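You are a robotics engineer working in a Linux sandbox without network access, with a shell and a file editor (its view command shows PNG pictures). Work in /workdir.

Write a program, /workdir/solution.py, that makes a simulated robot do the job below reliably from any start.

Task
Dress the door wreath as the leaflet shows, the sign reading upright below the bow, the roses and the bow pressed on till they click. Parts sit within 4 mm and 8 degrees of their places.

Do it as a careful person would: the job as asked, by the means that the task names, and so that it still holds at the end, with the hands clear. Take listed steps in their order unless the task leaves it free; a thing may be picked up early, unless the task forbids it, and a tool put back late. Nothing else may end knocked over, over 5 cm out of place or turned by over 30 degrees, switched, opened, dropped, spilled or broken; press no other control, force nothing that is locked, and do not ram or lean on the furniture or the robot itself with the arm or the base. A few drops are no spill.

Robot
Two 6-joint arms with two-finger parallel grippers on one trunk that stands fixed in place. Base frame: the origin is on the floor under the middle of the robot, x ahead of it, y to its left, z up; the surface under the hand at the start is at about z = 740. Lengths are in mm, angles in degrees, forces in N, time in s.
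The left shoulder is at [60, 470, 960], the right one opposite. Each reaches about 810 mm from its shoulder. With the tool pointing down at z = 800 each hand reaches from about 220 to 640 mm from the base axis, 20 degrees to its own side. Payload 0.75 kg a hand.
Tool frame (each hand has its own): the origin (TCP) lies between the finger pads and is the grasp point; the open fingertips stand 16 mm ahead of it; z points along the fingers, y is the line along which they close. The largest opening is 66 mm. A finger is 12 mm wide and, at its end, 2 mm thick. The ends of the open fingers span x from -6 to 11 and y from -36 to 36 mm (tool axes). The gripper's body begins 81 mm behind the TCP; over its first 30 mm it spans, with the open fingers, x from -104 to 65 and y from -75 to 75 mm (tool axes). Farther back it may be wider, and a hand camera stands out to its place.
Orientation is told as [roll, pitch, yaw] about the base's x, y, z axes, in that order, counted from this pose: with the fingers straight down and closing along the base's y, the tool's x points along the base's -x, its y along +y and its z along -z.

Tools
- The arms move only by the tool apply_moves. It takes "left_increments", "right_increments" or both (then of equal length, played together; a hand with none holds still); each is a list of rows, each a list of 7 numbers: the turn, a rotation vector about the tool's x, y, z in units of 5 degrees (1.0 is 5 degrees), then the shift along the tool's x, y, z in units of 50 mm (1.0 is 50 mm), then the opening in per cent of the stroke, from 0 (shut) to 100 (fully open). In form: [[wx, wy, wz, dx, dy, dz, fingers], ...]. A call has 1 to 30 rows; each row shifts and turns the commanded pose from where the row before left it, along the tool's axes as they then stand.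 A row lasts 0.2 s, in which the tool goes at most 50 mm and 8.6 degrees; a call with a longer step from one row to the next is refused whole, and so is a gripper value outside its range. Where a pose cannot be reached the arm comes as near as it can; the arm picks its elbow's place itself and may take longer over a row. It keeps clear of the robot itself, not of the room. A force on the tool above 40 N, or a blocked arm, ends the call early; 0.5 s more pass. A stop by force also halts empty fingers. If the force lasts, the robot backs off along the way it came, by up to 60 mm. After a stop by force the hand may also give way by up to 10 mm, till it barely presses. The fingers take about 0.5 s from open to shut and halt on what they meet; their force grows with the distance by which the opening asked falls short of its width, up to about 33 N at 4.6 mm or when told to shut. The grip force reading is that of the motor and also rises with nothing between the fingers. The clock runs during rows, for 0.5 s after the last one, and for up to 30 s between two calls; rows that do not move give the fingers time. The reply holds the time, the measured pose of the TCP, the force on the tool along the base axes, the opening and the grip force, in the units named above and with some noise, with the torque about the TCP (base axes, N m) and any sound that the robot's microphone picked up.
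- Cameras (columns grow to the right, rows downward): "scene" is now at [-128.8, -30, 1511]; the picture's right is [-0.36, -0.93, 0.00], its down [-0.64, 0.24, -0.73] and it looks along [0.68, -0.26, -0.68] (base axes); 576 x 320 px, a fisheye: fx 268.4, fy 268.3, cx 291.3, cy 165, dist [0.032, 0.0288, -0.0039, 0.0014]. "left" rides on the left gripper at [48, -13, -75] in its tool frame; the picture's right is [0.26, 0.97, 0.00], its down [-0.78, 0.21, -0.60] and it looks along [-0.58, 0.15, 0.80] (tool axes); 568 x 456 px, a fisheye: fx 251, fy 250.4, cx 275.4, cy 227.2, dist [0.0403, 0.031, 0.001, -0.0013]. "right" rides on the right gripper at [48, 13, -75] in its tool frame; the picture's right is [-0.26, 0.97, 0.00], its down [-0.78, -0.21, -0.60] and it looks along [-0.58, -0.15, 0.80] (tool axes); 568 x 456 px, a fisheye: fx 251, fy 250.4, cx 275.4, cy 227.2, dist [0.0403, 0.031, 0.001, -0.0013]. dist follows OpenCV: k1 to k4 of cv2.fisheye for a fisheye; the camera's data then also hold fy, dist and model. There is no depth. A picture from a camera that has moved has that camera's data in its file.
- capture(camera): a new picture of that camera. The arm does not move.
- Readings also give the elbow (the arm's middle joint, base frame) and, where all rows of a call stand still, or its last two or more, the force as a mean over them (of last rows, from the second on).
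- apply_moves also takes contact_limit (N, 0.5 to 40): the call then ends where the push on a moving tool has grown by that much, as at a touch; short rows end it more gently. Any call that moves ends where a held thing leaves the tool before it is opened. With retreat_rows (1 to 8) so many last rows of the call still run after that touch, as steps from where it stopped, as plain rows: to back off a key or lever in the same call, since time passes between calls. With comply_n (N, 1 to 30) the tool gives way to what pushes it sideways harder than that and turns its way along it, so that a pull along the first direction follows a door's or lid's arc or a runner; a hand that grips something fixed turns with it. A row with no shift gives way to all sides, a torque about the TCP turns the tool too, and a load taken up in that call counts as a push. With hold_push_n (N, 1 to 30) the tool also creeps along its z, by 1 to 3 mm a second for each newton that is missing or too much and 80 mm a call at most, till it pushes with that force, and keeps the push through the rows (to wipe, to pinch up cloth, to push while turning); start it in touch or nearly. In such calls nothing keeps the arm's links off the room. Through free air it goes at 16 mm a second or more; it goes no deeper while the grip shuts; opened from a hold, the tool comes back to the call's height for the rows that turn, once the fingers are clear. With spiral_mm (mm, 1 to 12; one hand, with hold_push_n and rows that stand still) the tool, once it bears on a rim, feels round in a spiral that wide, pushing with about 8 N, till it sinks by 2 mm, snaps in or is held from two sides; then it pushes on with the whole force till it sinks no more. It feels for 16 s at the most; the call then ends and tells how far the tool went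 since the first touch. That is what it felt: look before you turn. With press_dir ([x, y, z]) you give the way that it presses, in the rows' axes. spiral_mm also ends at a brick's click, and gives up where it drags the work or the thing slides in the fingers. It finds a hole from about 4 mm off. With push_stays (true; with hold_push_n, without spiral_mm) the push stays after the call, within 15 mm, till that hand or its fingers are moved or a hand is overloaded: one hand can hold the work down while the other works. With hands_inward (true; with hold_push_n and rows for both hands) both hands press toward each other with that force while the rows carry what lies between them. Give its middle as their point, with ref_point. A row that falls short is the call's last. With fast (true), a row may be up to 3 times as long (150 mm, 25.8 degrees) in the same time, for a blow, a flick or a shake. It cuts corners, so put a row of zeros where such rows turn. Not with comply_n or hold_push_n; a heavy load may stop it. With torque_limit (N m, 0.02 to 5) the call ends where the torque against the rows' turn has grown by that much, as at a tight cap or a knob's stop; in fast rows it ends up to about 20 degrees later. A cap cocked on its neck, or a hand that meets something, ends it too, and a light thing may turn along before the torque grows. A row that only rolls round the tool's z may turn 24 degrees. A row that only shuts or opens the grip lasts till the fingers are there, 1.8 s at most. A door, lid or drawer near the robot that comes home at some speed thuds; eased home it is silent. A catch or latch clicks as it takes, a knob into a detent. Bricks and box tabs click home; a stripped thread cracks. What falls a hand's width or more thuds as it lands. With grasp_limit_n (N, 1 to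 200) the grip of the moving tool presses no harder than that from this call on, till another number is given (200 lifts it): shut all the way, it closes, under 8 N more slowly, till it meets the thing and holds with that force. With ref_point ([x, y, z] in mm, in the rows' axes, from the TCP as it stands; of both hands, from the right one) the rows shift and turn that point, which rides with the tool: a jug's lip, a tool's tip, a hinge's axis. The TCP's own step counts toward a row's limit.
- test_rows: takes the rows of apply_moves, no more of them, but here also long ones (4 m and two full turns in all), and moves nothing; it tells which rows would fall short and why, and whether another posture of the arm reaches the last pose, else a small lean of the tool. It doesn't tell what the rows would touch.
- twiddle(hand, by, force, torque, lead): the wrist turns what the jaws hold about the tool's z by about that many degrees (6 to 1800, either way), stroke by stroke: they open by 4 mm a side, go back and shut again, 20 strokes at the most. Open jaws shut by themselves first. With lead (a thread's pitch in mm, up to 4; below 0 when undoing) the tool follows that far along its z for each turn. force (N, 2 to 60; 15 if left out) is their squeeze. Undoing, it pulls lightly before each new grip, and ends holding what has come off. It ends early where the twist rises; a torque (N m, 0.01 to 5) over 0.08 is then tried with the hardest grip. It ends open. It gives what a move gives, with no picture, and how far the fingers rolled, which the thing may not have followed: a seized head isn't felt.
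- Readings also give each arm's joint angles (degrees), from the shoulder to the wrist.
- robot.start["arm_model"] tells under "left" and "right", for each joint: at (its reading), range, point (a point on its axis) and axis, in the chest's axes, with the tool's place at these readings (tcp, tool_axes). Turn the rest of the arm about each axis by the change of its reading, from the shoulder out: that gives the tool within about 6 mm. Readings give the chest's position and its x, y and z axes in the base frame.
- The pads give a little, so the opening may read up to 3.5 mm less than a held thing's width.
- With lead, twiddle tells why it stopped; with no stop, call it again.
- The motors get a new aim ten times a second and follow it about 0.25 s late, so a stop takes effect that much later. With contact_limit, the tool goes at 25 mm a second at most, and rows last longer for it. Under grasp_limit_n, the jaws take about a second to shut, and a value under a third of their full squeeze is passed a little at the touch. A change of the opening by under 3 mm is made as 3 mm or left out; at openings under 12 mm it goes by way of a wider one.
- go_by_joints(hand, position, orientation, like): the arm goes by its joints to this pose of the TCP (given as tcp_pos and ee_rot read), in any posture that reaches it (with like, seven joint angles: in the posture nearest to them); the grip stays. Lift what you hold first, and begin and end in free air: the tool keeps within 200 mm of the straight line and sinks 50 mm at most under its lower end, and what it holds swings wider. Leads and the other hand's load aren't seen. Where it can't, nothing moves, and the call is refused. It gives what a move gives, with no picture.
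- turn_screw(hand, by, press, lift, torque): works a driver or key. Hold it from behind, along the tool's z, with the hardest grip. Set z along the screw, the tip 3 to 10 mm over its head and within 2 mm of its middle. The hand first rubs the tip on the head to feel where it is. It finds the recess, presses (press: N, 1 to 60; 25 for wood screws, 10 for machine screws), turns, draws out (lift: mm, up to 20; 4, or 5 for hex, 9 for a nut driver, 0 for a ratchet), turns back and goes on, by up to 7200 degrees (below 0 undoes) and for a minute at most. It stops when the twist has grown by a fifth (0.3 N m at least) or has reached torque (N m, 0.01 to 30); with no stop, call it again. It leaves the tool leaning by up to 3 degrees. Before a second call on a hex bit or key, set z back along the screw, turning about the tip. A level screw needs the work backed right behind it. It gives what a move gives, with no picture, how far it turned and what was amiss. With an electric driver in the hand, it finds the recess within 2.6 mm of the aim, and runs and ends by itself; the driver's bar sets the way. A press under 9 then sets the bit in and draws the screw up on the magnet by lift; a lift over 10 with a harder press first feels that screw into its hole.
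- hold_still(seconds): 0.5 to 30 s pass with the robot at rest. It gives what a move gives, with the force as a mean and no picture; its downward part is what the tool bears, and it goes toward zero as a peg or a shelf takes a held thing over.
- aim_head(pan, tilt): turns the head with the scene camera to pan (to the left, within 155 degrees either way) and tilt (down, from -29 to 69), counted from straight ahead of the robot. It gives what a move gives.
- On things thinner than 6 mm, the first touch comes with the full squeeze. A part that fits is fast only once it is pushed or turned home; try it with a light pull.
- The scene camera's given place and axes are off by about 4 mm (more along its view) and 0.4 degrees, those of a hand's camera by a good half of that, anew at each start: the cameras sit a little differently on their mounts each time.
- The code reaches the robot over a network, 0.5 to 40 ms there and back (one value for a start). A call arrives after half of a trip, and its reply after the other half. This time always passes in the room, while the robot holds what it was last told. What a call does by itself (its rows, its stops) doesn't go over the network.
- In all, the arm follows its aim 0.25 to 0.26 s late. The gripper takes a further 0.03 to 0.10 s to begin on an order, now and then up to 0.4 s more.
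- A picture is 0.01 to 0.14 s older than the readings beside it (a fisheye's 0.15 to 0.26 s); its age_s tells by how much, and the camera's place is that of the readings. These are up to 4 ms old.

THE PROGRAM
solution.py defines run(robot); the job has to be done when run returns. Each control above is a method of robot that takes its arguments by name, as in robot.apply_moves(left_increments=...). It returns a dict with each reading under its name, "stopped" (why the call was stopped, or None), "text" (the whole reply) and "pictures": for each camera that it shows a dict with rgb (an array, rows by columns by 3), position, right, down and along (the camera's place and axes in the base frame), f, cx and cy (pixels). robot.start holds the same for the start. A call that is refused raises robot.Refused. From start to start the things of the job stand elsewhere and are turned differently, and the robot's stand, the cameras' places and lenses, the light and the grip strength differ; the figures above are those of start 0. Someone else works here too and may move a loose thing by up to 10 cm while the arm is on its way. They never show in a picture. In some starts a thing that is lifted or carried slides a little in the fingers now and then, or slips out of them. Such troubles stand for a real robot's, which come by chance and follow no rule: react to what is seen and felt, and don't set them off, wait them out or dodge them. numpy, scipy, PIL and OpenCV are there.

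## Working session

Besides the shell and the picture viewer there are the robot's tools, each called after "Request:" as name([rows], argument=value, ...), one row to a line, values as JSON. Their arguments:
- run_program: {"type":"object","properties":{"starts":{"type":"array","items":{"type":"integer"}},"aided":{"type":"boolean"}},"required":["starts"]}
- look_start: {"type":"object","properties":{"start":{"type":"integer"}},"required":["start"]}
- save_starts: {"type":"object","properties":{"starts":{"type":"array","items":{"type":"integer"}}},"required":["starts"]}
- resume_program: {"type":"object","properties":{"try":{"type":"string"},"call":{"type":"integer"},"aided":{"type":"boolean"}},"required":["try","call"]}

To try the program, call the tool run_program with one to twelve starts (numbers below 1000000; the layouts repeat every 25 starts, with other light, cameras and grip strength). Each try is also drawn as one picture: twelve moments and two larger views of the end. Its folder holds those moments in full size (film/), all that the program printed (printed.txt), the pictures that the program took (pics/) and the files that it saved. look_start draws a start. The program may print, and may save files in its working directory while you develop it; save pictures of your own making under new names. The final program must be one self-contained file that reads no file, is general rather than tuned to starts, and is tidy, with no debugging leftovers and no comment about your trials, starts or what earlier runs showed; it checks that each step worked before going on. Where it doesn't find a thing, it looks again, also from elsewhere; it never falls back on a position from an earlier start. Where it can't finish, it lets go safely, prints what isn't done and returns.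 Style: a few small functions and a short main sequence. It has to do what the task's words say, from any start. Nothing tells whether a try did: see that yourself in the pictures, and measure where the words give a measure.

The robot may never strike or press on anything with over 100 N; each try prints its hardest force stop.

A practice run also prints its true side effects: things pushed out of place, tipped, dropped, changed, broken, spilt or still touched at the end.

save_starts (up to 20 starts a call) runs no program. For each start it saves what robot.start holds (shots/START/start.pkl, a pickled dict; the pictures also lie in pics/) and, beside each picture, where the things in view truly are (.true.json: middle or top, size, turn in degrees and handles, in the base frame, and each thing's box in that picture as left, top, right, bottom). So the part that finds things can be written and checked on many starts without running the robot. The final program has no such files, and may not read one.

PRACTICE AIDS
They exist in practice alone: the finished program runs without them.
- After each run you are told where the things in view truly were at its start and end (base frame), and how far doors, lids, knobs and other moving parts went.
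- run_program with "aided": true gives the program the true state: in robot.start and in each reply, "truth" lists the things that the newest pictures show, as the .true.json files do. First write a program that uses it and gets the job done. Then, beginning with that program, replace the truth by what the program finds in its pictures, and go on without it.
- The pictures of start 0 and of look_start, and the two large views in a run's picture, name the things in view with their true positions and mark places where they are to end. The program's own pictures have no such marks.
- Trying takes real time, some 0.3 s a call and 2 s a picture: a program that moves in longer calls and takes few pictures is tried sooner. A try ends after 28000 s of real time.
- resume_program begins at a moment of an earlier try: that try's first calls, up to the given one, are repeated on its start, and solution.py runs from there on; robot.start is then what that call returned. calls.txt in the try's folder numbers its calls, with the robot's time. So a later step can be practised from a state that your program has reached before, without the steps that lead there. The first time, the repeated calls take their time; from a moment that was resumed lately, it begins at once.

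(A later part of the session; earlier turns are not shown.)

View /workdir/tmp/a.png

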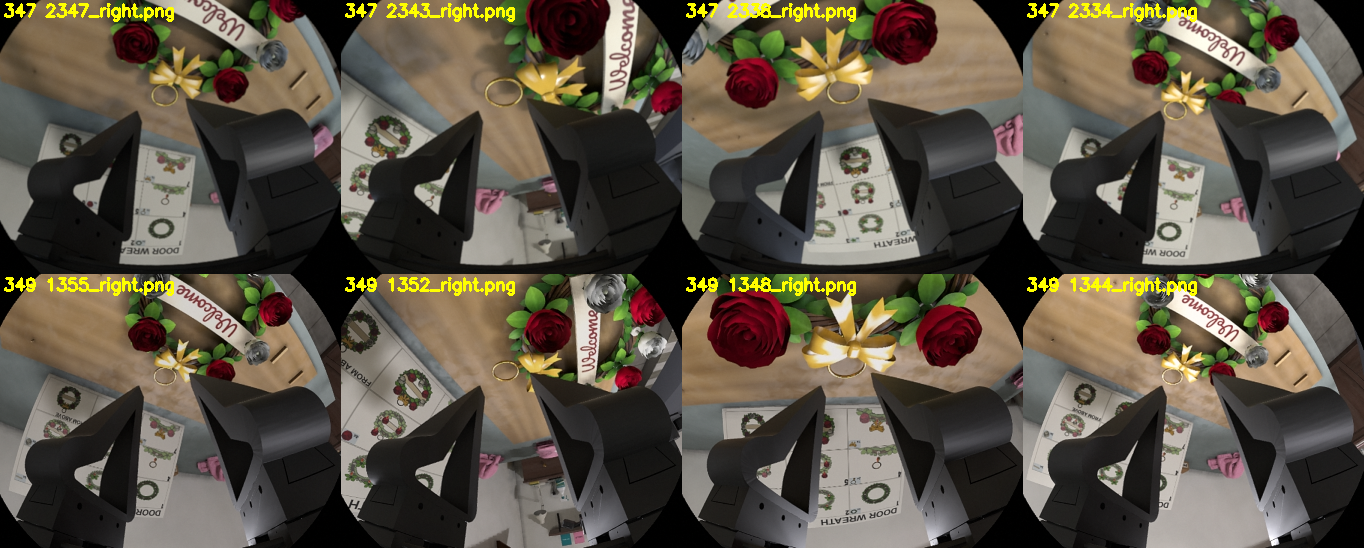

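View /workdir/runs/064_start347/film.png

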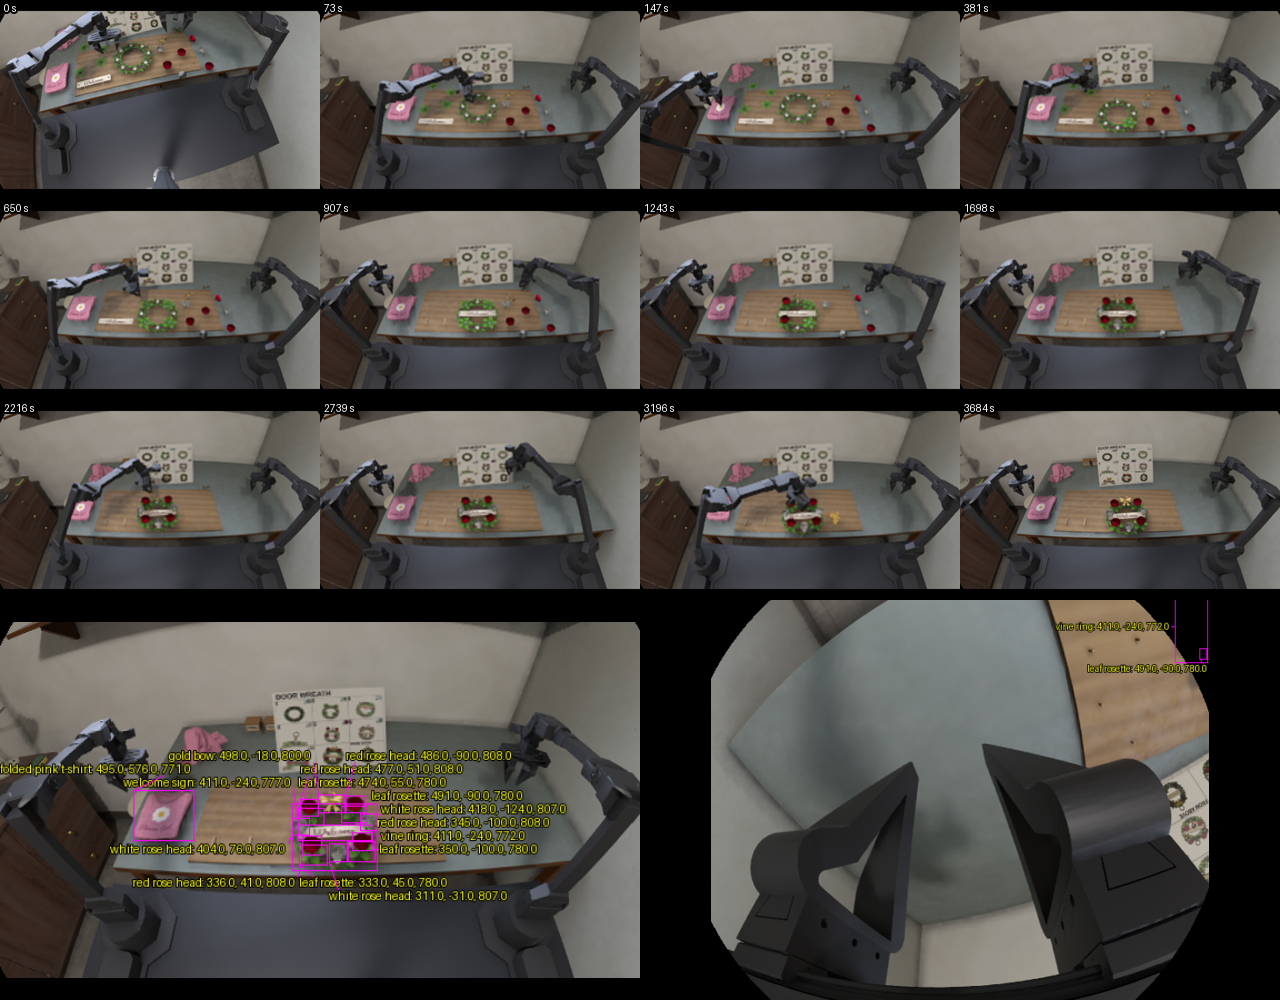

